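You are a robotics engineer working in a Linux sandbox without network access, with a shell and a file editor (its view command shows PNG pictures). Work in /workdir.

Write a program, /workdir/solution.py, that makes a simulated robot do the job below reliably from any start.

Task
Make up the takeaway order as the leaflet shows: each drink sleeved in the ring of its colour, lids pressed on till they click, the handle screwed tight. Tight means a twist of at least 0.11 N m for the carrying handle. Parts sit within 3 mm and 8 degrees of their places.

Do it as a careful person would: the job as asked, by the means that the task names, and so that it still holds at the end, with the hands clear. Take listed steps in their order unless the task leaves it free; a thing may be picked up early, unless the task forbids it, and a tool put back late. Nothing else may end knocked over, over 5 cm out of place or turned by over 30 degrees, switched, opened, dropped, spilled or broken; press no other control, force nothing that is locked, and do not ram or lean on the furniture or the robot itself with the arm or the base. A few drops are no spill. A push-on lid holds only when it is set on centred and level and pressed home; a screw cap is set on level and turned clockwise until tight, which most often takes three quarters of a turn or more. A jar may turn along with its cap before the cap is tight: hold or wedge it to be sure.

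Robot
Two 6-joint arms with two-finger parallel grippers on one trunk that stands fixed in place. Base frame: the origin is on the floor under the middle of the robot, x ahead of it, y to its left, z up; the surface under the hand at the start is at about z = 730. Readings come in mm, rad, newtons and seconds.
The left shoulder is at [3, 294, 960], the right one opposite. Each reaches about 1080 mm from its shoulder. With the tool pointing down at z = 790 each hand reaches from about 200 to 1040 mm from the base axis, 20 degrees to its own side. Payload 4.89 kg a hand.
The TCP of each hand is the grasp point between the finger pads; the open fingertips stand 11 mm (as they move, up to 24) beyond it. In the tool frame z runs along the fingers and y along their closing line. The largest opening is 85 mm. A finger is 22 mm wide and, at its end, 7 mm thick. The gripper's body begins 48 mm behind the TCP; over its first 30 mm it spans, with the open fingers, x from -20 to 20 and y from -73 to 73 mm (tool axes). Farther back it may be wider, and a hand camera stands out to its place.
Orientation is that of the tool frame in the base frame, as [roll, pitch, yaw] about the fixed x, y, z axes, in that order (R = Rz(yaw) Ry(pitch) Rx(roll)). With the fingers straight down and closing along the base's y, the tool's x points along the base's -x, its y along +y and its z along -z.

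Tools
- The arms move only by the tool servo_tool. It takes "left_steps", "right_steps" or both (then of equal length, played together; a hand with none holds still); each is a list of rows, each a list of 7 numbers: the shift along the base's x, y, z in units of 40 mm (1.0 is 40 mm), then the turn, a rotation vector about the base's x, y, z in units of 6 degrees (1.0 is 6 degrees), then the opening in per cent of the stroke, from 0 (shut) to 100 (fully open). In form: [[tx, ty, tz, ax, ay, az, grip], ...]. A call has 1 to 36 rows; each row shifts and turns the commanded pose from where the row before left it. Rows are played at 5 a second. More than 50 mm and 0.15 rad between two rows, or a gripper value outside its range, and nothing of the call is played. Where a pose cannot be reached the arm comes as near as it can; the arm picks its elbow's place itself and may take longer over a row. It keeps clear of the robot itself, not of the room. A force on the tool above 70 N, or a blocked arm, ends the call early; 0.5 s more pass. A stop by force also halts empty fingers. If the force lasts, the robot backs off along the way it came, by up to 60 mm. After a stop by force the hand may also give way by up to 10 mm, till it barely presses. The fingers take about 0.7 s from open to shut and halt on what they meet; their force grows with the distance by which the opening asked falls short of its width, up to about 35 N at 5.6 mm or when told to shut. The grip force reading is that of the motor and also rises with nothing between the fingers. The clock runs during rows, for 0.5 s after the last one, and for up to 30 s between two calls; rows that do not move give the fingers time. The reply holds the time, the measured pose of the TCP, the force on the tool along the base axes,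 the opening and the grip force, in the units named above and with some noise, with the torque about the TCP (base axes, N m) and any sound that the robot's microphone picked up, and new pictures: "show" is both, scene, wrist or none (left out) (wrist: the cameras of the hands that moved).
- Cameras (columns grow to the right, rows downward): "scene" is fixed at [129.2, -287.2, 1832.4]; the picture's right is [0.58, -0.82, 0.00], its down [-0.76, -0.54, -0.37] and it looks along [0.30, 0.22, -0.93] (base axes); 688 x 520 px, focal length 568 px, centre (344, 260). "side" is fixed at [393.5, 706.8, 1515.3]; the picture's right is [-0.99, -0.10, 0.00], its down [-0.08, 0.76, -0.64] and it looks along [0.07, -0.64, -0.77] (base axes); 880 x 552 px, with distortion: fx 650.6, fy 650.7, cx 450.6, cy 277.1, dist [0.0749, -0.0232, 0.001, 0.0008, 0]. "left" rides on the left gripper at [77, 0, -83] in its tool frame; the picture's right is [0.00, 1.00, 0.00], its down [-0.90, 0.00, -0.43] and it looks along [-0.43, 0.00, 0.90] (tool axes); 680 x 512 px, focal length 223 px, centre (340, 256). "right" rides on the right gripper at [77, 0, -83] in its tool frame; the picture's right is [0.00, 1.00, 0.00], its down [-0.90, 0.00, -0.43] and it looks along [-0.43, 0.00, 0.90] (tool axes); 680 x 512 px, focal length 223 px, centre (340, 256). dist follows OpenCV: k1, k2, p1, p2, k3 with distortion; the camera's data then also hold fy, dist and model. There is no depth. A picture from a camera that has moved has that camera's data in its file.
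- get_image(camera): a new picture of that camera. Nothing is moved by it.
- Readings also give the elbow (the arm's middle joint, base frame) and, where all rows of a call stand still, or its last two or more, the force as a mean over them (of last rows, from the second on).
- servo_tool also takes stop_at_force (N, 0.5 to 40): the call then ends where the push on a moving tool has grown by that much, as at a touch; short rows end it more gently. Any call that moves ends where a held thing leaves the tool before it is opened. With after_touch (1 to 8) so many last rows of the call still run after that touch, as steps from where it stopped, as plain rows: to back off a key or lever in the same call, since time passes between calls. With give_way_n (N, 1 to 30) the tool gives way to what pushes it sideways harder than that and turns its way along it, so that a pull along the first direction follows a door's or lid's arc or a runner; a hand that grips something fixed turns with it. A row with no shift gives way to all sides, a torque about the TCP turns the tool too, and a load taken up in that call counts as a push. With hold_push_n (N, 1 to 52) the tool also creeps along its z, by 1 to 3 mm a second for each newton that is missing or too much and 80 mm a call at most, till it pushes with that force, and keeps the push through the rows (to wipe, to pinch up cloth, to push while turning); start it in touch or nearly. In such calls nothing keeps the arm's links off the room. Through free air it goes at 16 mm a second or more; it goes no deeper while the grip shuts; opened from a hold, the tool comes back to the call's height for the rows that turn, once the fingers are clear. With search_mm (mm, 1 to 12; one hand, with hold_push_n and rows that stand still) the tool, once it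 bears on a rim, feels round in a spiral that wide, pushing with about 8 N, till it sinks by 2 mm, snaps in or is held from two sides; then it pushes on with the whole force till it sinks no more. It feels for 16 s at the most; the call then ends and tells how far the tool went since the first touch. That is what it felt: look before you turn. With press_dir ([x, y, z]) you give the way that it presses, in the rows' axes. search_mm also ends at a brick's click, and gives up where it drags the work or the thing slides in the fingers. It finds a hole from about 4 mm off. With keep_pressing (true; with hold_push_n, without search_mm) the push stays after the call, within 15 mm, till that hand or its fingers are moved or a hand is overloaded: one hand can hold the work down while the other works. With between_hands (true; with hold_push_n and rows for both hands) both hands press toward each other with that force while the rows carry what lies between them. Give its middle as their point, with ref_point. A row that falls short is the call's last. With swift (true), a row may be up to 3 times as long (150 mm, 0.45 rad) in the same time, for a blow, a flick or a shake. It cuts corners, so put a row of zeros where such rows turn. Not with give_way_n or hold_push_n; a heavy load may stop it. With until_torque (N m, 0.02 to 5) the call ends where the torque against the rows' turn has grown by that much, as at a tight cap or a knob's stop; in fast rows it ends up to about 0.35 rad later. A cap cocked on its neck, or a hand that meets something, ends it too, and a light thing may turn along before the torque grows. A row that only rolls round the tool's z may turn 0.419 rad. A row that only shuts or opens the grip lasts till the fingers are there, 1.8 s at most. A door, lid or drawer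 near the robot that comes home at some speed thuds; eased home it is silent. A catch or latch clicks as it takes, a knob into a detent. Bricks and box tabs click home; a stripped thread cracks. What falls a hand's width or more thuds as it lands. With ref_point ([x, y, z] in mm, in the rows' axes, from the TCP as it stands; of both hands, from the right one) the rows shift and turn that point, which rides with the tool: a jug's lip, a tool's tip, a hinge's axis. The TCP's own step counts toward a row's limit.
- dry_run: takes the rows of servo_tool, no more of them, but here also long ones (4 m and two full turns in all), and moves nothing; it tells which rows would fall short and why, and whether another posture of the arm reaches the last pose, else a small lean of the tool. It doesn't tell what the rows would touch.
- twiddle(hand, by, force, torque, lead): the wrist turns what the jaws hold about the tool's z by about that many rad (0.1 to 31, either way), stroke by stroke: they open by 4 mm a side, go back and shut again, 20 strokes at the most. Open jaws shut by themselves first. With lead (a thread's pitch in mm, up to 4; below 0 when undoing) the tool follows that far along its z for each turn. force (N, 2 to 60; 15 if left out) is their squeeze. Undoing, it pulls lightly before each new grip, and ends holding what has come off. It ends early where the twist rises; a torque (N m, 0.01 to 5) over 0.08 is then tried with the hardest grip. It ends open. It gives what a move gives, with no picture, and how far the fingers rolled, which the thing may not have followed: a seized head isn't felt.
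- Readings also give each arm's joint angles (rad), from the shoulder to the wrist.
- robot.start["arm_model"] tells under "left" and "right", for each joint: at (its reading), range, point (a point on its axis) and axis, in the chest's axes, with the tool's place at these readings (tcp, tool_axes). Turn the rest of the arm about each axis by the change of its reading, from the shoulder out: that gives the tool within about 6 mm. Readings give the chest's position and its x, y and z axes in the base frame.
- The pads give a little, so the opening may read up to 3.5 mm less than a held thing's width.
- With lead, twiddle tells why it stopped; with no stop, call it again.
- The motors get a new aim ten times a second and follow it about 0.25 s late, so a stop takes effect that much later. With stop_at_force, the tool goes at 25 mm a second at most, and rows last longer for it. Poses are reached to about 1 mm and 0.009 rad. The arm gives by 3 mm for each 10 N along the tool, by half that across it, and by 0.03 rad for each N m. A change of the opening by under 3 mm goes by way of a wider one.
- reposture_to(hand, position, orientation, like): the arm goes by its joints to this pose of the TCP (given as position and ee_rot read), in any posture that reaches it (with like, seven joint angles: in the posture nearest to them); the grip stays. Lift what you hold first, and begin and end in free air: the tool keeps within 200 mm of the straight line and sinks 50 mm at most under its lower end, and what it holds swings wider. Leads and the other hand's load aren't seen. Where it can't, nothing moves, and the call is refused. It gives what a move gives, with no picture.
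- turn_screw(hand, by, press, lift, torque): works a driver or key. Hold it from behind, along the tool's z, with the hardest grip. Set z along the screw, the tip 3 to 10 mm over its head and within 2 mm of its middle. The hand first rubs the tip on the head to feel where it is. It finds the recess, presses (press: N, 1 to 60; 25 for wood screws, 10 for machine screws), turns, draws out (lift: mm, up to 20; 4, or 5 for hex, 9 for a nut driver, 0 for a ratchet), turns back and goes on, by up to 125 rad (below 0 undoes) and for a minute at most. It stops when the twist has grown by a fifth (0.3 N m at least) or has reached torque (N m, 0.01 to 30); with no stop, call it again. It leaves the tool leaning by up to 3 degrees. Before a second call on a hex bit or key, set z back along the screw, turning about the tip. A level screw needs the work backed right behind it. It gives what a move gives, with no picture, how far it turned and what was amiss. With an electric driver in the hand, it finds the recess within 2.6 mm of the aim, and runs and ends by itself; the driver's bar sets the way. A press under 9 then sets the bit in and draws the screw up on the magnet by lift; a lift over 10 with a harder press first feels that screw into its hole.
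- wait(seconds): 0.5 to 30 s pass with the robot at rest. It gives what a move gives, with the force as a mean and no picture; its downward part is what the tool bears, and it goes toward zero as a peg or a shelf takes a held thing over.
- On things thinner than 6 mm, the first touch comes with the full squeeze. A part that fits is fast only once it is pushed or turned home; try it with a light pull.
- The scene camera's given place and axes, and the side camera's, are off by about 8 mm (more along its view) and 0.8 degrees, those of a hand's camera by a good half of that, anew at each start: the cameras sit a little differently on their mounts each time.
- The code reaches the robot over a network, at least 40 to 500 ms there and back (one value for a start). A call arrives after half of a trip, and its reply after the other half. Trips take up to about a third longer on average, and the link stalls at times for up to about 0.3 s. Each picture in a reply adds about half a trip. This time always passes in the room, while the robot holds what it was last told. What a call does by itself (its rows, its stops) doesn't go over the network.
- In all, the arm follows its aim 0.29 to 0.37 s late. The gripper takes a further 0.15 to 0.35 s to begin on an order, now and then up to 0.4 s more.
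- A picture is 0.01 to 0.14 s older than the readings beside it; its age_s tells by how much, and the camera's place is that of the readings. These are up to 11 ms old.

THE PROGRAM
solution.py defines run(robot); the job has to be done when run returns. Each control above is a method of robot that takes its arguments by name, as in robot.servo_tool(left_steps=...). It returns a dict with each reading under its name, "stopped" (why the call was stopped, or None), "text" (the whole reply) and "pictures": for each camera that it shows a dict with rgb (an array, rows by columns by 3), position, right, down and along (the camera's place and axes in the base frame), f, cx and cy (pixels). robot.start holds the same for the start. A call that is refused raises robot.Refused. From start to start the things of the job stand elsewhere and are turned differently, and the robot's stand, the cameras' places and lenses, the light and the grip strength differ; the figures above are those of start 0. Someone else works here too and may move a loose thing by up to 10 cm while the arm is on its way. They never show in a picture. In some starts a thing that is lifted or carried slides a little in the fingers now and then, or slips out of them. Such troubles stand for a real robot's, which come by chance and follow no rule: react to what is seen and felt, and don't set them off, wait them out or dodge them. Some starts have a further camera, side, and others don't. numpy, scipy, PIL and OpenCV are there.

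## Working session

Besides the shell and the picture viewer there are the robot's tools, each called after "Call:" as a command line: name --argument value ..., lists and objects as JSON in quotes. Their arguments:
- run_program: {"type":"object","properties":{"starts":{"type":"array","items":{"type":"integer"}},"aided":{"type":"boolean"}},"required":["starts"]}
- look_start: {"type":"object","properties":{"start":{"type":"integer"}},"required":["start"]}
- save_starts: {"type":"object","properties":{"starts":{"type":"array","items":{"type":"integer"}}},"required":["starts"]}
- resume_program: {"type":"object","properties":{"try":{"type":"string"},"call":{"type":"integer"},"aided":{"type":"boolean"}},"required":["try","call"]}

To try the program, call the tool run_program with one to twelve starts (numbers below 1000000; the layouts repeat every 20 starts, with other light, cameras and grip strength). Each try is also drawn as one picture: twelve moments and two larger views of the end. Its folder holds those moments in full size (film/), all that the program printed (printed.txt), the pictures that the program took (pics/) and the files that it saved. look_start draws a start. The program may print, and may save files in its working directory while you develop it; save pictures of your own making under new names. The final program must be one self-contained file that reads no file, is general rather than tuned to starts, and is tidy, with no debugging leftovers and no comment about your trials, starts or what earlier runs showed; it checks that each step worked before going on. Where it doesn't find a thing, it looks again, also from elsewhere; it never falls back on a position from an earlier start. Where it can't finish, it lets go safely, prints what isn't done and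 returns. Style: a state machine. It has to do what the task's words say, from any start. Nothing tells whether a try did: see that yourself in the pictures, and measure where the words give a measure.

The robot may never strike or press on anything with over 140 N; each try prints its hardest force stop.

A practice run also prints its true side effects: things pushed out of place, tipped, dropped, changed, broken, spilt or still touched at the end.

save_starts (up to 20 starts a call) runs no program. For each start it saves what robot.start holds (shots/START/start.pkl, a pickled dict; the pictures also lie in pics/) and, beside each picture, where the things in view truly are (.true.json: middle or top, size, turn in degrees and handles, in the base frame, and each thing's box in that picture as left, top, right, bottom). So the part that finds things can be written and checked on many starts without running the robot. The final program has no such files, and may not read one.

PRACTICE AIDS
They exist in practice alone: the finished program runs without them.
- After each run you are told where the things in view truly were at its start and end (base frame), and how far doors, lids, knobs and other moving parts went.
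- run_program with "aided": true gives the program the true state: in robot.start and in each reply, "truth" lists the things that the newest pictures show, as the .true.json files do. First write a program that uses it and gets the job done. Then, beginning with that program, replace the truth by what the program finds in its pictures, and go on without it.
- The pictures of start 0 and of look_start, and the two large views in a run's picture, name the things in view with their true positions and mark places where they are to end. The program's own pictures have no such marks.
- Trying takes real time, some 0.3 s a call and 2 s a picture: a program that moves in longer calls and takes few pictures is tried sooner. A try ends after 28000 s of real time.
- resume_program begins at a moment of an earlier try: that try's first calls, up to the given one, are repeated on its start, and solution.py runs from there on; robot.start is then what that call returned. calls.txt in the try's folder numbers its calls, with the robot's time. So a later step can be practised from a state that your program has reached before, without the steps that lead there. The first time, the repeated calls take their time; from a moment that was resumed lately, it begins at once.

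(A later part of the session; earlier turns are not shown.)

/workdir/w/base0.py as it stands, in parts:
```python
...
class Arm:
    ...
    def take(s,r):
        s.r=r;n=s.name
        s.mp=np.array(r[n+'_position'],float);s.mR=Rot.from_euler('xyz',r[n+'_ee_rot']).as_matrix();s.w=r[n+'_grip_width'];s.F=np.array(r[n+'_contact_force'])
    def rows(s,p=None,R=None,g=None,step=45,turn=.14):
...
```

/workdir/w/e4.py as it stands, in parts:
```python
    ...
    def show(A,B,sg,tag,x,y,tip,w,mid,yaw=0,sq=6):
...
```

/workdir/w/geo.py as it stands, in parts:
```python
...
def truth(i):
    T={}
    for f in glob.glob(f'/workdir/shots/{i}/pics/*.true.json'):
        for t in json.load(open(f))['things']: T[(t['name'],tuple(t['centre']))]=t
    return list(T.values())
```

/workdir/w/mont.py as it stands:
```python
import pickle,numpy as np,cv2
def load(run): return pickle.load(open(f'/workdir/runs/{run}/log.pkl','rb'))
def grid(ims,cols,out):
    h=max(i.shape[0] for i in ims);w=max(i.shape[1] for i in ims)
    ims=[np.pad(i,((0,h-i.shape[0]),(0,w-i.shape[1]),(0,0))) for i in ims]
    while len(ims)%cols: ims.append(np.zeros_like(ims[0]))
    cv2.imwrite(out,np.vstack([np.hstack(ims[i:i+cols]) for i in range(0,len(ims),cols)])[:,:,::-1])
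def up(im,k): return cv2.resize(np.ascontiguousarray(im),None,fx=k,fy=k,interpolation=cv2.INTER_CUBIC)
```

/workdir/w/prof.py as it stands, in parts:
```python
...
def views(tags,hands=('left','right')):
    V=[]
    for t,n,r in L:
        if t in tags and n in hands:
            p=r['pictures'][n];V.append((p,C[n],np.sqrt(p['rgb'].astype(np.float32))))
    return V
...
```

View /workdir/w/a.png

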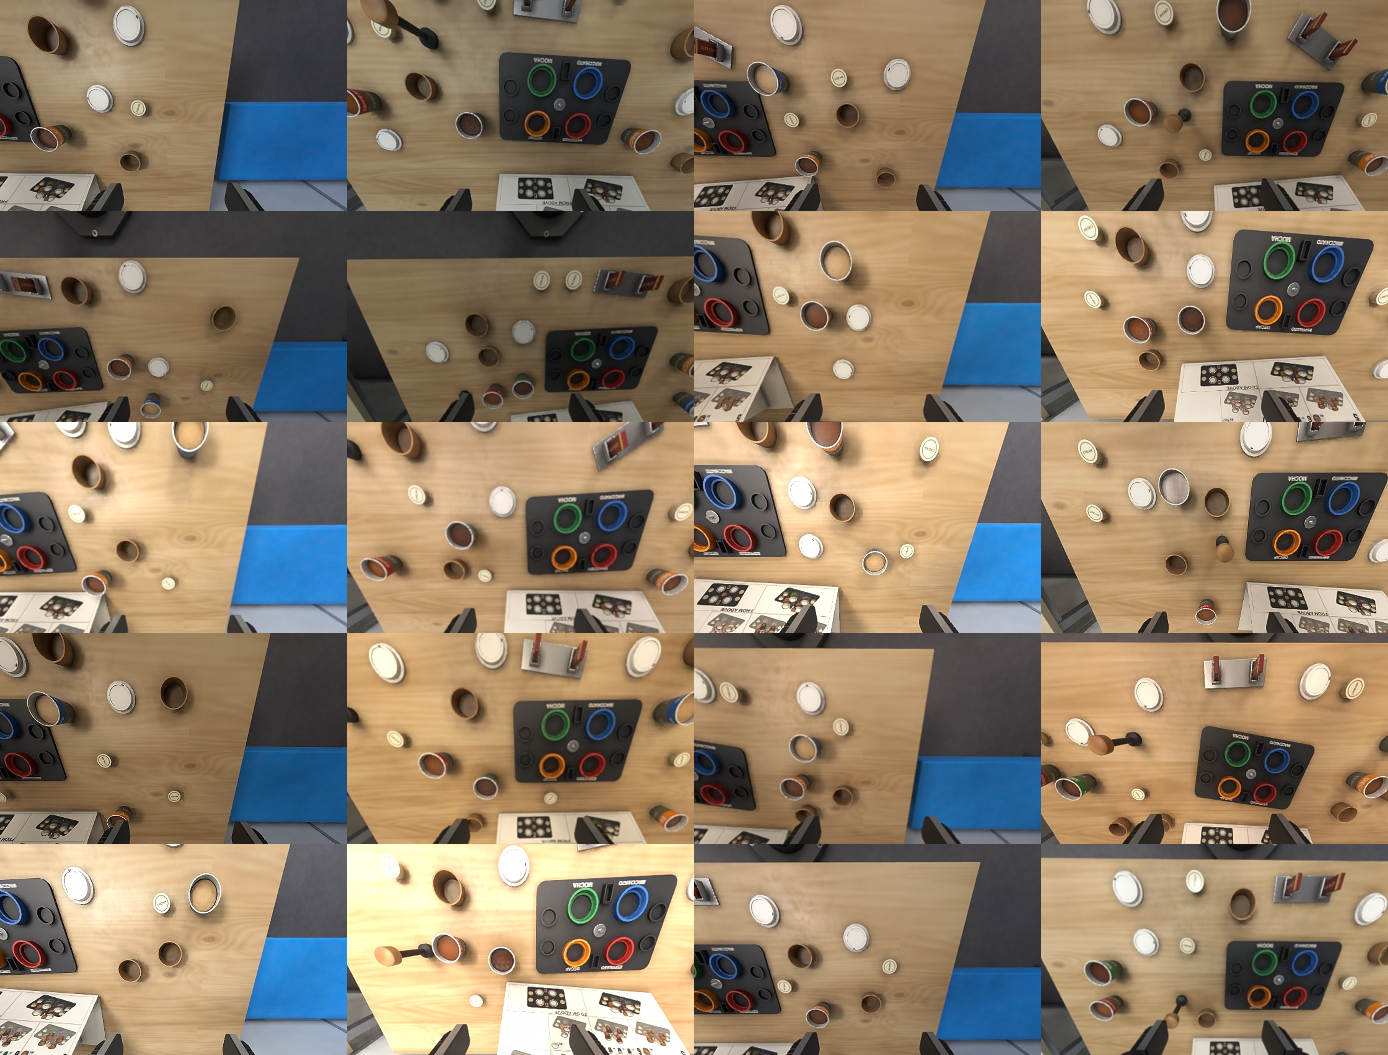

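```bash
mkdir -p /workdir/src; cd /workdir/src; cat > 10_model.py <<'E'
"""Make up the takeaway order in the leaflet's order: biscuits, cream pots, handle, sleeves, cups, lids.

Lengths are in mm, angles in degrees and forces in N.  Things are found by fitting their outlines to the edges in the
hand cameras' pictures; the cameras are first calibrated on the carrier.  The class Job is the state machine.
"""
import itertools
import math

import cv2
import numpy as np
from scipy.optimize import least_squares, linear_sum_assignment
from scipy.spatial.transform import Rotation

# ---------------------------------------------------------------------------------------------------------------------
# Shapes
# ---------------------------------------------------------------------------------------------------------------------

TABLE = 730.0
AREA = (230.0, 1130.0, -750.0, 750.0)
UP = np.array([0.0, 0.0, 1.0])

# Round things are stacks of cone frustums (lower radius, lower z, upper radius, upper z) ...
FRUSTUMS = {
    "pot": [(14.0, 0.0, 16.0, 22.5), (18.0, 22.8, 18.0, 24.0)],
    "handle": [(15.0, 0.0, 15.0, 15.0), (6.5, 15.0, 6.5, 108.0), (16.5, 108.0, 16.5, 126.0)],
    "sleeve": [(25.6, 0.0, 28.9, 34.0)],
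    "cup": [(22.0, 0.0, 29.3, 65.5)],
    "lid": [(32.0, 0.0, 31.8, 7.0), (27.0, 8.0, 25.5, 16.0)],
}
# ... whose tops show further circles (radius, z, +1 if brighter inside and -1 if darker).
MARKS = {"pot": [(13.1, 24.0, -1), (11.9, 24.0, 1)], "sleeve": [(26.7, 34.0, -1)], "cup": [(27.8, 65.5, -1)]}
BISCUIT = (10.0, 26.0, 52.0)
RACK_FLOOR = 5.0
LEAFLET = (420.0, 148.0, 258.0)  # width, lean, height

PLATE = (300.0, 200.0, 8.0)
RINGS = {"green": (52.0, -48.0), "blue": (-52.0, -48.0), "orange": (52.0, 48.0), "red": (-52.0, 48.0)}
HUES = {"green": 130.0, "blue": 215.0, "orange": 28.0, "red": 0.0}
RING_OUTER, RING_INNER, RING_LEDGE, RING_TOP = 32.0, 28.4, 15.5, 25.5
WELLS = [(120.0, -32.0), (120.0, 32.0), (-120.0, -32.0), (-120.0, 32.0)]
WELL_TOP = 15.5
SLOTS = [(0.0, 70.0), (0.0, -70.0)]
SLOT_TOP = 24.0
STUD_SEAT, STUD_TOP = 12.0, 24.0

CAMERA_PLACE = np.array([77.0, 0.0, -84.0])
CAMERA_AXES = np.array([[0.0, 1.0, 0.0], [-0.9033, 0.0, -0.429], [-0.429, 0.0, 0.9033]]).T


def turn(axis, degrees):
    return Rotation.from_euler(axis, degrees, degrees=True).as_matrix()


def wrap(degrees, period=360.0):
    return (degrees + period / 2) % period - period / 2


def bearing(vector):
    return math.degrees(math.atan2(vector[1], vector[0]))


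def flat_distance(a, b):
    return math.hypot(a[0] - b[0], a[1] - b[1])


def fingertip(opening):
    """How far the fingertips stand beyond the TCP; they swing on links as the gripper shuts."""
    return math.sqrt(57.15 ** 2 - (opening / 2 - 6.0) ** 2) - 33.0


def gripper_boxes(opening):
    """The gripper as boxes (x0, x1, y0, y1, z0, z1) in the tool frame; the first eight are the fingers."""
    half, tip = opening / 2, fingertip(opening)
    finger = [(-11, 11, half, half + 7, tip - 38, tip), (-9, 9, half + 7, half + 14, tip - 40, tip - 6),
              (-19, 19, half - 2, half + 34, tip - 58, tip - 40), (-20, 20, 0.5 * half + 4, 73, -85, -48)]
    mirrored = [(x0, x1, -y1, -y0, z0, z1) for x0, x1, y0, y1, z0, z1 in finger]
    body = [(-20, 20, -40, 40, -85, -48), (-40, 40, -40, 40, -240, -82), (-56, 102, -18, 18, -120, -72)]
    return np.array(finger + mirrored + body, float)


def circle(radius, z, sign=0, centre=(0.0, 0.0)):
    """Outline rows (point, tangent, contrast sign) of a level circle."""
    angle = np.linspace(0, 2 * np.pi, int(24 + 1.5 * radius), endpoint=False)
    c, s, one = np.cos(angle), np.sin(angle), np.ones_like(angle)
    return np.c_[centre[0] + radius * c, centre[1] + radius * s, z * one, -s, c, 0 * one, sign * one]


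def line(a, b, sign=0, spacing=3.0):
    """Outline rows of a straight edge."""
    a, along = np.array(a, float), np.subtract(b, a).astype(float)
    length = np.linalg.norm(along)
    count = int(length / spacing)
    points = a + np.outer((np.arange(count) + 0.5) / max(count, 1), along)
    return np.c_[points, np.tile([*along / length, sign], (count, 1))]


def behind(points, eye, discs):
    """Which points the level discs (x, y, z, radius) hide from the eye."""
    if len(discs) == 0:
        return np.zeros(len(points), bool)
    rise = discs[:, 2] - points[:, 2:3]
    share = rise / (eye[2] - points[:, 2:3])
    dx = points[:, 0:1] + share * (eye[0] - points[:, 0:1]) - discs[:, 0]
    dy = points[:, 1:2] + share * (eye[1] - points[:, 1:2]) - discs[:, 1]
    return ((rise > 0.1) & (share < 1) & (dx * dx + dy * dy < discs[:, 3] ** 2)).any(axis=1)


def slices(frustums):
    """Level discs that fill a stack of frustums."""
    return np.array([(0.0, 0.0, z0 + t * (z1 - z0), r0 + t * (r1 - r0)) for r0, z0, r1, z1 in frustums
                     for t in np.linspace(0, 1, 2 + int((z1 - z0) / 10))]).reshape(-1, 4)


def round_outline(kind, eye):
    rows = [circle(*mark) for mark in MARKS.get(kind, [])]
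    stack = FRUSTUMS[kind]
    for index, (r0, z0, r1, z1) in enumerate(stack):
        horizon = r0 + (r1 - r0) * (eye[2] - z0) / (z1 - z0)
        foot = circle(r0, z0)
        piece = [circle(r1, z1), foot[foot[:, :2] @ eye[:2] > horizon * r0]]
        if math.hypot(*eye[:2]) > abs(horizon):
            for side in (-1, 1):
                angle = math.atan2(eye[1], eye[0]) + side * math.acos(horizon / math.hypot(*eye[:2]))
                c, s = math.cos(angle), math.sin(angle)
                piece.append(line((r0 * c, r0 * s, z0), (r1 * c, r1 * s, z1)))
        piece = np.vstack(piece)
        rows.append(piece[~behind(piece[:, :3] - 0.2 * UP, eye, slices(stack[index + 1:]))])
    return np.vstack(rows)


def biscuit_outline(eye):
    half = np.array(BISCUIT) / 2
    middle, axes, rows = half[2] * UP, np.diag(half), []
    for k, si, sj in itertools.product(range(3), (-1, 1), (-1, 1)):
        i, j = (k + 1) % 3, (k + 2) % 3
        if (si * (eye - middle)[i] > half[i]) != (sj * (eye - middle)[j] > half[j]):
            corner = middle + si * axes[i] + sj * axes[j]
            rows.append(line(corner - axes[k], corner + axes[k], spacing=1.5))
    rows = np.vstack(rows)
    return rows[rows[:, 2] > 20]


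def carrier_outline(eye):
    rows = []
    for quarter in range(4):
        out, along = turn("z", 90 * quarter).T[:2]
        reach, span = PLATE[quarter % 2] / 2, PLATE[1 - quarter % 2] / 2 - 25
        middle = out * reach + UP * (0.0 if eye @ out > reach else PLATE[2])
        rows.append(line(middle - along * span, middle + along * span, -1, 4.0))
    for centre in RINGS.values():
        rows += [circle(RING_OUTER, RING_TOP, 1, centre), circle(RING_INNER, RING_TOP, -1, centre)]
    return np.vstack(rows)


def leaflet_outline():
    half, lean, height = LEAFLET[0] / 2, 0.6 * LEAFLET[1], 0.6 * LEAFLET[2]
    corners = [(lean, half, height), (0, half, 1), (0, -half, 1), (lean, -half, height)]
    return np.vstack([line(a, b, spacing=6.0) for a, b in zip(corners, corners[1:])])


class Thing:
    """A thing of a known kind; its frame has the origin in the middle of its foot."""

    def __init__(self, kind, place, axes=np.eye(3)):
        self.kind = kind
        self.place = np.array(place, float)
        self.axes = np.array(axes, float)
        self.colour = None
        self.support = 0.0

    @property
    def yaw(self):
        return bearing(self.axes[:, 0])

    @property
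    def tilt(self):
        return math.degrees(math.acos(min(1.0, self.axes[2, 2])))

    @property
    def height(self):
        return BISCUIT[2] if self.kind == "biscuit" else FRUSTUMS[self.kind][-1][3]

    @property
    def radius(self):
        return 14.0 if self.kind == "biscuit" else max(max(f[0], f[2]) for f in FRUSTUMS[self.kind])

    def to_base(self, points):
        return np.asarray(points, float) @ self.axes.T + self.place

    def to_own(self, points):
        return (np.asarray(points, float) - self.place) @ self.axes

    def at(self, place, axes=None):
        """The same thing in another pose."""
        other = Thing(self.kind, place, self.axes if axes is None else axes)
        other.colour = self.colour
        return other

    def outline(self, eye):
        """Points, tangents and contrast signs of the edges that show from the eye, in the thing's own frame."""
        eye = self.to_own(eye)
        if self.kind == "biscuit":
            rows = biscuit_outline(eye)
        elif self.kind == "carrier":
            rows = carrier_outline(eye)
        elif self.kind == "leaflet":
            rows = leaflet_outline()
        else:
            rows = round_outline(self.kind, eye)
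        return rows[:, :3], rows[:, 3:6], rows[:, 6]

    def discs(self):
        """Level discs in the base frame that stand for the thing where it hides others."""
        discs = slices(FRUSTUMS.get(self.kind, [(12.0, 0.0, 12.0, BISCUIT[2])]))
        return np.c_[self.to_base(discs[:, :3]), discs[:, 3] + 1.0]


E
cat > 20_vision.py <<'E'
# ---------------------------------------------------------------------------------------------------------------------
# Seeing
# ---------------------------------------------------------------------------------------------------------------------

FAINT_EDGE = 0.02
FLAT = np.eye(6)[[0, 1]]
FLAT_AND_YAW = np.eye(6)[[0, 1, 5]]


def sample(image, pixels):
    pixels = np.ascontiguousarray(pixels, np.float32)
    if pixels.ndim == 2:
        return sample(image, pixels[None])[0]
    return cv2.remap(image, pixels, None, cv2.INTER_LINEAR)


def gradients(image):
    return cv2.Sobel(image, cv2.CV_32F, 1, 0, scale=0.125), cv2.Sobel(image, cv2.CV_32F, 0, 1, scale=0.125)


class View:
    """A hand camera's picture.  The mount is the camera's error (shift and turn), shared by all its views."""

    def __init__(self, picture, mount, opening):
        self.rgb = np.ascontiguousarray(picture["rgb"], np.uint8)
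        self.mount = mount
        self.focal = float(picture["f"])
        self.centre = np.array([picture["cx"], picture["cy"]], float) - 0.5
        self.given_place = np.array(picture["position"], float)
        self.given_axes = np.array([picture["right"], picture["down"], picture["along"]], float).T
        self.tones = cv2.GaussianBlur(np.log(self.rgb.astype(np.float32) + 0.6 * float(self.rgb.mean())), (0, 0), 0.6)
        self.clear = np.zeros(self.rgb.shape[:2], np.uint8)
        self.clear[3:-3, 3:-3] = 1
        for box in gripper_boxes(opening)[:9]:
            corners = np.array(list(itertools.product(*(box.reshape(3, 2) + [-1.0, 1.0]))))
            eye, axes = self.mounted(CAMERA_PLACE, CAMERA_AXES, mount)
            cv2.fillConvexPoly(self.clear, cv2.convexHull(self.pixels((corners - eye) @ axes).astype(np.int32)), 0)

    @staticmethod
    def mounted(place, axes, mount):
        return place + axes @ mount[:3], axes @ cv2.Rodrigues(np.radians(mount[3:]))[0]

    @property
    def eye(self):
        return self.given_place + self.given_axes @ self.mount[:3]

    def pixels(self, local):
        return np.clip(local[..., :2] / np.maximum(local[..., 2:], 1e-3) * self.focal + self.centre, -9999, 9999)

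    def project(self, points, mount=None):
        eye, axes = self.mounted(self.given_place, self.given_axes, self.mount if mount is None else mount)
        return self.pixels((points - eye) @ axes)

    def sees(self, points):
        return sample(self.clear, self.project(points)) > 0

    def colours(self, points):
        """Hue (degrees), saturation and value where the points show."""
        rgb = sample(self.rgb, self.project(points))
        hsv = cv2.cvtColor(rgb.reshape(-1, 1, 3).astype(np.float32) / 255, cv2.COLOR_RGB2HSV)
        return np.moveaxis(hsv.reshape(rgb.shape), -1, 0)


class Probe:
    """The edge strength that one view shows across each visible point of a thing's outline."""

    STEP = 0.5

    def __init__(self, view, thing, span, screens):
        own, tangents, signs = thing.outline(view.eye)
        points = thing.to_base(own)
        keep = view.sees(points) & ~behind(points, view.eye, screens)
        self.view, self.own, self.share = view, own[keep], keep.mean()
        if self.share < 0.15:
            return
        points, signs = points[keep], signs[keep, None]
        self.pixels = view.project(points)
        along = view.project(points + 0.1 * tangents[keep] @ thing.axes.T) - self.pixels
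        along /= np.linalg.norm(along, axis=1, keepdims=True) + 1e-9
        self.normals = along[:, ::-1] * [1, -1]
        depth = np.median((points - view.eye) @ view.given_axes[:, 2])
        count = int((3.0 + 1.5 * span * view.focal / depth) / self.STEP)
        self.offsets = np.arange(-count, count + 1) * self.STEP
        spots = self.pixels[:, None] + self.offsets[:, None] * self.normals[:, None]
        across, lengthwise = (sample(view.tones, spots + 0.6 * d[:, None]) - sample(view.tones, spots - 0.6 * d[:, None])
                              for d in (self.normals, along))
        energy = (across ** 2).sum(axis=2) - 2.0 * (lengthwise ** 2).sum(axis=2)
        self.strength = np.sqrt(np.maximum(energy, 0.0)) * (signs * across.sum(axis=2) >= 0)
        self.strength *= sample(view.clear, spots)

    def travel(self, thing, mount=None):
        """How far, in pixels along the normals, the outline moves if the thing takes another pose."""
        return ((self.view.project(thing.to_base(self.own), mount) - self.pixels) * self.normals).sum(axis=1)

    def votes(self, travels):
        """The edge evidence for each column of travels."""
        nearby = cv2.dilate(self.strength, np.ones((1, 7), np.uint8))
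        evidence = cv2.GaussianBlur(self.strength ** 2 / (nearby + 3 * FAINT_EDGE) ** 2, (5, 1), 0)
        index = np.clip(np.rint((travels - self.offsets[0]) / self.STEP).astype(int), 0, len(self.offsets) - 1)
        return np.take_along_axis(evidence, index, axis=1).sum(axis=0)

    def edges(self):
        """For each point, the offset of the nearest clear edge and a weight, which is 0 where there is none."""
        before, here, after = self.strength[:, :-2], self.strength[:, 1:-1], self.strength[:, 2:]
        peak = (here >= before) & (here > after) & (here > FAINT_EDGE)
        offsets = self.offsets[1:-1] + self.STEP * 0.5 * (after - before) / np.maximum(2 * here - before - after, 1e-9)
        offsets = np.where(peak, offsets, 9.0)
        weights = peak * here / (here + 3 * FAINT_EDGE)
        best = np.argmax(weights * np.exp(-offsets ** 2 / 4.0), axis=1)[:, None]
        return np.take_along_axis(offsets, best, 1)[:, 0], np.take_along_axis(weights, best, 1)[:, 0]


def probes_of(thing, views, span=0.0, screens=()):
    probes = [Probe(view, thing, span, screens) for view in views]
    return [probe for probe in probes if probe.share >= 0.15]


def nudged(thing, twist):
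    """The thing shifted by twist[:3] and turned by twist[3:], both in the base's axes."""
    return thing.at(thing.place + twist[:3], cv2.Rodrigues(np.radians(twist[3:]))[0] @ thing.axes)


def fit(thing, views, span=0.0, freedom=None, others=()):
    """The pose within about span of the given one that best explains the views' edges.

    The rows of freedom are the twists by which the pose may change; the first two are searched.  The result's support
    is the share of its visible outline that lies on edges.
    """
    if freedom is None:
        freedom = FLAT if thing.kind in FRUSTUMS else FLAT_AND_YAW
    screens = np.vstack([np.zeros((0, 4))] + [other.discs() for other in others])

    def slopes(probe):
        return np.array([probe.travel(nudged(thing, 0.1 * twist)) / 0.1 for twist in freedom]).T

    if span:
        steps = np.linspace(-span, span, 2 * min(15, int(span / 0.4)) + 1)
        shifts = np.array(list(itertools.product(steps, steps)))
        votes = np.zeros(len(shifts))
        for probe in probes_of(thing, views, span, screens):
            votes += probe.votes(slopes(probe)[:, :2] @ shifts.T)
        if votes.any():
            thing = nudged(thing, shifts[np.argmax(votes)] @ freedom[:2])
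        if span > 6:
            return fit(thing, views, span / 4, freedom, others)
    for tolerance in (1.5, 1.0, 0.7, 0.5, None):
        probes = probes_of(thing, views, screens=screens)
        if not probes:
            return thing.at(thing.place)
        offsets, weights = np.hstack([probe.edges() for probe in probes])
        if tolerance is None:
            thing.support = float(np.mean((np.abs(offsets) < 1.0) * np.minimum(1.0, 2 * weights)))
            return thing
        jacobian = np.vstack([slopes(probe) for probe in probes])
        weighted = jacobian.T * weights / (1 + (offsets / tolerance) ** 2)
        step = np.linalg.solve(weighted @ jacobian + 0.05 * np.eye(len(freedom)), weighted @ offsets)
        thing = nudged(thing, step @ freedom)


def calibrate(carrier, views):
    """Set the mount that the views share so that they agree on the carrier, and return the carrier."""
    mount = views[0].mount
    sighted = [fit(fit(carrier, [view], 14.0), [view], 3.0, np.eye(6)) for view in views]
    for tolerance in (1.0, 0.7, 0.4, 0.3):
        probes = [probe for view, seen in zip(views, sighted) for probe in probes_of(seen, [view])]
        edges = [probe.edges() for probe in probes]

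        def misfit(values):
            moved = nudged(carrier, values[6:] @ FLAT_AND_YAW)
            gaps = [(probe.travel(moved, values[:6]) - offsets) * weights
                    for probe, (offsets, weights) in zip(probes, edges)]
            return np.concatenate(gaps + [values[:3] / 20, values[3:6] / 2])

        loss = "soft_l1" if tolerance == 1.0 else "cauchy"
        values = least_squares(misfit, np.r_[mount, 0, 0, 0], loss=loss, f_scale=tolerance).x
        mount[:] = values[:6]
        carrier = nudged(carrier, values[6:] @ FLAT_AND_YAW)
        sighted = [carrier] * len(views)
    return fit(carrier, views)


def level_grid(area, z, pitch):
    x, y = np.meshgrid(np.arange(area[0], area[1], pitch), np.arange(area[2], area[3], pitch))
    return np.dstack([x, y, np.full_like(x, z)])


def overlay(views, grid, measure):
    """The mean of measure(view) over the views that see each point of the grid; near views count for more."""
    total, weight = 0.0, 0.02
    for view in views:
        share = view.sees(grid) * np.minimum(1.0, (400.0 / np.linalg.norm(grid - view.eye, axis=-1)) ** 4)
        total, weight = total + measure(view) * share, weight + share
    return (total / weight).astype(np.float32)


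def summits(score, grid, count, least):
    """The grid points of the highest local maxima."""
    rows, columns = np.nonzero((score >= cv2.dilate(score, np.ones((15, 15), np.uint8))) & (score > least))
    best = np.argsort(-score[rows, columns])[:count]
    return grid[rows[best], columns[best]]


def ring_kernel(radius, width):
    """A ring that sums to 1, and the direction of each of its cells."""
    size = int(radius + 3 * width)
    y, x = np.mgrid[-size:size + 1, -size:size + 1]
    ring = np.exp(-0.5 * ((np.hypot(x, y) - radius) / width) ** 2)
    return ring / ring.sum(), np.arctan2(y, x)


def likeness(view, points, hue, spread):
    """How strongly the points show a hue."""
    hues, saturation, _ = view.colours(points)
    return np.exp(-0.5 * (wrap(hues - hue) / spread) ** 2) * np.clip(3 * saturation - 0.6, 0, 1)


def ring_colours(view, points):
    return np.array([likeness(view, points, hue, 12.0 if hue < 60 else 30.0) for hue in HUES.values()])


def find_carrier(views, others=()):
    """The carrier, from the pattern of its coloured rings."""
    pitch = 4.0
    grid = level_grid(AREA, TABLE + RING_TOP, pitch)
    ring = ring_kernel(28 / pitch, 1.2)[0]
    maps = []
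    for tint in overlay(views, grid, lambda view: ring_colours(view, grid)):
        maps.append(np.sqrt(np.maximum(cv2.filter2D(tint, -1, ring) - cv2.blur(tint, (5, 5)), 0)))
    best = (-1.0, None)
    for yaw in range(0, 360, 3):
        axes, score = turn("z", yaw), 0
        for tint, centre in zip(maps, RINGS.values()):
            shift = np.c_[np.eye(2), -axes[:2, :2] @ centre / pitch]
            score = score + cv2.warpAffine(tint, shift, tint.shape[::-1])
        if score.max() > best[0]:
            best = (score.max(), Thing("carrier", grid.reshape(-1, 3)[score.argmax()] - RING_TOP * UP, axes))
    tries = [fit(nudged(best[1], yaw * np.eye(6)[5]), views, 12.0, others=others) for yaw in (-3, 0, 3)]
    return max(tries, key=lambda carrier: carrier.support)


def edge_field(views, grid):
    """The direction of the edges that the views agree on in a level plane, as cosine and sine of twice the angle."""
    def field(view):
        gx, gy = gradients(sample(view.tones, view.project(grid)))
        xx, yy, xy = (gx * gx).sum(axis=2), (gy * gy).sum(axis=2), (gx * gy).sum(axis=2)
        return np.array([xx - yy, 2 * xy]) / (cv2.dilate(xx + yy, np.ones((3, 3), np.uint8)) + FAINT_EDGE ** 2)

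    return overlay(views, grid, field)


def find_leaflet(views):
    """The leaflet, from the edges of its foot and its sides."""
    pitch = 4.0
    levels = (0.0, 40.0, 80.0, 120.0)
    fields = [[cv2.GaussianBlur(part, (0, 0), 1.0) for part in edge_field(views, level_grid(AREA, TABLE + z, pitch))]
              for z in levels]
    grid = level_grid(AREA, TABLE, pitch)
    marks = [(0, (0.0, y), 0.0) for y in np.linspace(-0.45, 0.45, 8) * LEAFLET[0]]
    marks += [(k, (levels[k] * LEAFLET[1] / LEAFLET[2], side * LEAFLET[0] / 2), 90.0)
              for k in (1, 2, 3) for side in (-1, 1)]
    guesses = []
    for yaw in np.arange(-45, 45.1, 1.5):
        axes, score = turn("z", yaw), 0
        for k, spot, facing in marks:
            double = math.radians(2 * (yaw + facing))
            agreement = np.maximum(fields[k][0] * math.cos(double) + fields[k][1] * math.sin(double), 0)
            shift = np.c_[np.eye(2), -axes[:2, :2] @ spot / pitch]
            score = score + cv2.warpAffine(np.sqrt(agreement), shift, agreement.shape[::-1])
        guesses.append((score.max(), Thing("leaflet", grid.reshape(-1, 3)[score.argmax()], axes)))
    guesses.sort(key=lambda guess: -guess[0])
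    return max((fit(guess, views, 8.0) for _, guess in guesses[:3]), key=lambda leaflet: leaflet.support)


def guesses_for(kind, views, area, count):
    """Poses on the table at which a thing of this kind may stand."""
    pitch = 2.0
    if kind == "biscuit":
        score = 1.0
        for z in (32.0, 42.0, 52.0):
            grid = level_grid(area, TABLE + z, pitch)
            score = np.minimum(score, overlay(views, grid, lambda view: likeness(view, grid, 5.0, 12.0)))
        spots = summits(cv2.GaussianBlur(score, (0, 0), 2.5), grid, count, 0.1)
        return [[Thing(kind, (x, y, TABLE + RACK_FLOOR), turn("z", yaw)) for yaw in range(0, 180, 20)]
                for x, y, _ in spots]
    if kind == "handle":
        def blackness(view):
            value = view.colours(grid)[2]
            around = cv2.morphologyEx(value, cv2.MORPH_CLOSE, np.ones((23, 23), np.uint8))
            return np.clip(1.6 - 2 * value / (around + 0.01), 0, 1)

        score = 0.0
        for z in (8.0, 30.0, 55.0, 80.0):
            grid = level_grid(area, TABLE + z, pitch)
            score = score + overlay(views, grid, blackness) / 4
        score = cv2.GaussianBlur(score, (0, 0), 1.5)
    else:
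        _, _, radius, z = FRUSTUMS[kind][0 if kind == "lid" else -1]
        grid = level_grid(area, TABLE + z, pitch)
        cosine, sine = edge_field(views, grid)
        ring, angle = ring_kernel((radius - 0.7) / pitch, 0.7)
        score = cv2.filter2D(cosine, -1, ring * np.cos(2 * angle)) + cv2.filter2D(sine, -1, ring * np.sin(2 * angle))
    return [[Thing(kind, (x, y, TABLE))] for x, y, _ in summits(score, grid, count, 0.1)]


E
cd ../w; cat > dev.py <<'E'
import glob,pickle,time,sys
for _f in sorted(glob.glob('/workdir/src/[0-9]*.py')): exec(compile(open(_f).read(),_f,'exec'))
import mont, geo
np.set_printoptions(suppress=True,linewidth=200,precision=2)
def draw(view,things,k=1,col=(0,255,0)):
    im=mont.up(view.rgb,k)
    for t in things:
        P=t.to_base(t.outline(view.eye)[0]);s=view.sees(P)
        for (u,v),ok in zip(view.project(P),s):
            cv2.circle(im,(int((u+.5)*k),int((v+.5)*k)),0 if k<3 else 1,col if ok else (255,0,255),-1)
    return im
def crop(view,t,k=3,r=70,things=None):
    u,v=view.project(t.to_base([0,0,t.height*.6])).astype(int);im=np.pad(draw(view,things or [t],k),((r*k,r*k),(r*k,r*k),(0,0)))
    u=np.clip(u,0,679);v=np.clip(v,0,511)
    return im[v*k:(v+2*r)*k,u*k:(u+2*r)*k]
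def survey(run):
    L=mont.load(run);M={'left':np.zeros(6),'right':np.zeros(6)}
    S=[View(r['pictures'][n],M[n],85) for t,n,r in L if t=='survey']
    K={h:[View(r['pictures'][n],M[n],85) for t,n,r in L if t=='cal' and n==h] for h in M}
    return M,S,K
E
cat > t1.py <<'E'
from dev import *
out={}
for s in range(20,30):
    M,S,K=survey(f'006_start{s}');T=geo.truth(s%20)
    t0=time.time();c=find_carrier(S);t1=time.time()
    tc=[t for t in T if t['name']=='cup carrier'][0]
    print(s,tc['centre'],tc['yaw'],c.place,round(c.yaw,2),round(c.support,2),round(t1-t0,1))
    for h in M:
        far=sorted([v for v in S if v.mount is M[h]],key=lambda v:flat_distance(v.eye,c.place))[:2]
        c2=calibrate(c,K[h]+far);print('   ',h,M[h],c2.place,round(c2.yaw,2),round(c2.support,2),round(time.time()-t1,1))
    t1=time.time();l=find_leaflet(S);print('    leaflet',l.place,round(l.yaw,1),round(l.support,2),round(time.time()-t1,1))
    out[s]=(M,c2.place,c2.axes,l.place,l.axes)
pickle.dump(out,open('cals.pkl','wb'))
E
python3 t1.py
```

```text
20 [606.0, -57.0, 742.0] -93.0 [608.33 -53.57 730.  ] -93.11 0.44 1.0
    left [-0.73  1.33  3.93 -0.07  0.16  0.25] [605.69 -57.29 730.  ] -93.1 0.86 0.4
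    right [-1.09 -3.    2.14  0.05 -0.13 -0.06] [605.89 -57.3  730.  ] -93.07 0.86 0.8
    leaflet [814.01  -8.98 730.  ] -1.3 0.66 0.9
21 [660.0, 25.0, 742.0] -91.0 [656.61  28.22 730.  ] -90.67 0.45 1.0
    left [-0.83 -1.59 -1.37 -0.59 -0.03 -0.51] [660.61  25.31 730.  ] -90.84 0.86 0.4
    right [ 2.58  4.2  -2.58 -0.09 -0.07  0.1 ] [660.62  25.4  730.  ] -90.87 0.85 0.7
    leaflet [849.09  61.73 730.  ] 5.8 0.77 1.0
22 [744.0, 69.0, 742.0] -88.0 [745.17  72.4  730.  ] -87.45 0.54 1.1
    left [-4.67 -1.82 -3.1  -0.17  0.25 -0.16] [744.1   69.05 730.  ] -87.25 0.85 0.4
    right [ 0.76  1.01 -5.79  0.13 -0.69  0.39] [743.98  69.3  730.  ] -87.86 0.79 1.0
    leaflet [919.11  18.11 730.  ] 9.4 0.79 1.0
23 [556.0, 33.0, 742.0] -93.0 [552.65  40.15 730.  ] -93.26 0.58 1.0
    left [-3.99  1.92  3.71  0.13 -0.35 -0.49] [556.11  33.36 730.  ] -93.01 0.85 0.5
    right [ 0.84  3.32 -1.24 -0.31  0.17 -0.25] [556.23  33.34 730.  ] -93.1 0.85 0.9
    leaflet [736.97 -38.67 730.  ] 3.1 0.61 1.1
24 [635.0, 10.0, 742.0] -87.0 [642.68  16.22 730.  ] -86.84 0.42 1.1
    left [-1.45 -6.39  1.37  0.07 -0.8   0.15] [635.24  10.13 730.  ] -86.82 0.79 0.5
    right [-2.99 -1.57 -2.   -0.04 -0.59 -0.21] [635.27   9.9  730.  ] -86.93 0.75 0.9
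    leaflet [795.48  12.69 730.  ] -0.1 0.63 1.0
25 [595.0, 80.0, 742.0] -90.0 [601.34  84.63 730.  ] -89.95 0.47 0.9
    left [-1.74  0.56  5.59 -0.46  0.49  0.16] [595.63  79.43 730.  ] -90.03 0.85 0.4
    right [-2.26 -3.78 -0.07  0.33 -0.14 -0.05] [595.68  79.81 730.  ] -90.0 0.86 0.7
    leaflet [776.59 150.45 730.  ] -4.5 0.69 0.9
26 [633.0, -17.0, 742.0] -90.0 [630.04 -13.78 730.  ] -89.68 0.52 1.0
    left [-6.71 -2.29  4.95 -0.1   0.07 -0.6 ] [633.67 -17.32 730.  ] -89.52 0.87 0.4
    right [-1.38  0.51  5.29  0.08  0.16  0.51] [633.37 -16.76 730.  ] -89.5 0.63 0.9
    leaflet [840.19 -10.05 730.  ] -0.9 0.64 0.9
27 [712.0, -47.0, 742.0] -100.0 [709.85 -42.99 730.  ] -99.77 0.5 1.0
    left [-2.72  1.97  2.83  0.25 -0.25 -0.24] [712.66 -46.43 730.  ] -99.7 0.74 0.4
    right [-1.74  3.4   7.86 -0.24  0.15  0.1 ] [712.46 -46.47 730.  ] -99.61 0.85 0.8
    leaflet [899.54 -37.6  730.  ] -4.0 0.74 0.9
28 [574.0, 38.0, 742.0] -88.0 [570.66  36.7  730.  ] -87.62 0.65 0.9
    left [ 0.57 -3.43  2.25  0.4  -0.08 -0.12] [574.12  37.39 730.  ] -87.72 0.88 0.4
    right [ 0.95  3.64  1.78  0.06 -0.   -0.04] [574.27  37.48 730.  ] -87.7 0.85 0.8
    leaflet [720.6   14.02 730.  ] -4.5 0.69 0.9
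29 [695.0, 30.0, 742.0] -90.0 [699.31  29.54 730.  ] -89.96 0.31 1.0
    left [-1.48 -1.96  3.03  0.39 -0.01  0.25] [694.86  30.66 730.  ] -90.05 0.86 0.4
    right [-1.61  6.64 -6.22 -0.17  0.44 -0.32] [694.85  30.64 730.  ] -89.85 0.73 0.8
    leaflet [910.53 -13.24 730.  ] -0.2 0.6 0.9
```

```bash
cd /workdir/w; cat > ed.py <<'E'
def rep(f,*pairs):
    p='/workdir/src/'+f;s=open(p).read()
    for a,b in zip(pairs[::2],pairs[1::2]):
        assert s.count(a)==1,(s.count(a),a)
        s=s.replace(a,b)
    open(p,'w').write(s)
E
python3 - <<'E'
from ed import rep
rep('20_vision.py',
"np.log(self.rgb.astype(np.float32) + 0.6 * float(self.rgb.mean()))","self.rgb.astype(np.float32) + 0.6 * float(self.rgb.mean())",
"""        self.strength *= sample(view.clear, spots)
""","""        self.strength *= sample(view.clear, spots) / sample(view.tones, spots).mean(axis=(1, 2))[:, None]
""",
"gradients(sample(view.tones, view.project(grid)))","gradients(np.log1p(sample(view.tones, view.project(grid))))")
E
python3 t1.py | grep -v leaflet | cut -c1-90; cat > t2.py <<'E'
from dev import *
CAL=pickle.load(open('cals.pkl','rb'))
ims=[]
for s,h in((22,'right'),(26,'right')):
    M,S,K=survey(f'006_start{s}');m,cp,ca,lp,la=CAL[s]
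    for k in M: M[k][:]=m[k]
    ims.append(draw(K[h][1],[Thing('carrier',cp,ca)],2)[180:800,200:1160])
    ims.append(draw(S[5],[Thing('leaflet',lp,la)],1))
mont.grid(ims,2,'a.png')
E
python3 t2.py
```

```text
20 [606.0, -57.0, 742.0] -93.0 [608.33 -53.56 730.  ] -93.1 0.44 1.0
    left [-0.73  1.32  3.93 -0.07  0.16  0.25] [605.68 -57.29 730.  ] -93.11 0.86 0.4
    right [-1.11 -3.03  2.19  0.04 -0.12 -0.07] [605.87 -57.32 730.  ] -93.06 0.87 0.8
21 [660.0, 25.0, 742.0] -91.0 [656.59  28.24 730.  ] -90.67 0.45 1.0
    left [-0.84 -1.62 -1.36 -0.59 -0.03 -0.5 ] [660.6  25.3 730. ] -90.84 0.87 0.4
    right [ 2.55  4.16 -2.52 -0.1  -0.05  0.09] [660.59  25.38 730.  ] -90.86 0.86 0.8
22 [744.0, 69.0, 742.0] -88.0 [745.15  72.42 730.  ] -87.44 0.55 1.1
    left [-4.51 -1.96 -2.91 -0.2   0.19 -0.08] [744.07  69.02 730.  ] -87.34 0.86 0.4
    right [ 0.58  0.68 -5.32  0.04 -0.6   0.31] [744.01  69.28 730.  ] -87.74 0.83 1.0
23 [556.0, 33.0, 742.0] -93.0 [552.63  40.12 730.  ] -93.25 0.6 0.9
    left [-4.01  1.87  3.77  0.11 -0.34 -0.47] [556.1   33.34 730.  ] -93.03 0.86 0.5
    right [ 0.81  3.28 -1.24 -0.32  0.18 -0.26] [556.22  33.33 730.  ] -93.09 0.86 0.9
24 [635.0, 10.0, 742.0] -87.0 [637.29  17.42 730.  ] -86.93 0.44 1.1
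    left [-1.41 -6.46  1.58  0.06 -0.82  0.18] [635.22  10.11 730.  ] -86.85 0.83 0.5
    right [-2.76 -1.56 -1.8  -0.01 -0.66 -0.19] [635.21   9.85 730.  ] -86.97 0.83 0.9
25 [595.0, 80.0, 742.0] -90.0 [601.32  84.62 730.  ] -89.94 0.47 1.0
    left [-1.77  0.56  5.58 -0.46  0.5   0.16] [595.62  79.42 730.  ] -90.02 0.85 0.4
    right [-2.28 -3.79 -0.07  0.33 -0.13 -0.05] [595.67  79.81 730.  ] -89.99 0.86 0.8
26 [633.0, -17.0, 742.0] -90.0 [630.01 -13.78 730.  ] -89.67 0.53 1.1
    left [-6.72 -2.29  4.95 -0.1   0.07 -0.6 ] [633.67 -17.32 730.  ] -89.53 0.87 0.4
    right [-0.59  1.81  6.42  0.44 -0.19  0.66] [633.51 -17.13 730.  ] -89.79 0.78 1.0
27 [712.0, -47.0, 742.0] -100.0 [709.88 -43.03 730.  ] -99.77 0.52 1.2
    left [-2.83  1.91  3.01  0.26 -0.22 -0.24] [712.62 -46.47 730.  ] -99.68 0.83 0.5
    right [-1.75  3.37  7.87 -0.25  0.16  0.09] [712.44 -46.48 730.  ] -99.6 0.86 0.9
28 [574.0, 38.0, 742.0] -88.0 [570.65  36.69 730.  ] -87.64 0.65 1.0
    left [ 0.57 -3.43  2.25  0.39 -0.08 -0.12] [574.12  37.38 730.  ] -87.72 0.88 0.4
    right [ 0.93  3.6   1.8   0.04  0.01 -0.04] [574.25  37.47 730.  ] -87.69 0.86 0.9
29 [695.0, 30.0, 742.0] -90.0 [699.32  29.44 730.  ] -89.96 0.3 1.1
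    left [-1.5  -2.    3.07  0.38 -0.    0.27] [694.85  30.65 730.  ] -90.07 0.87 0.4
    right [-1.51  6.64 -6.09 -0.15  0.42 -0.31] [694.79  30.59 730.  ] -89.87 0.8 0.8
```

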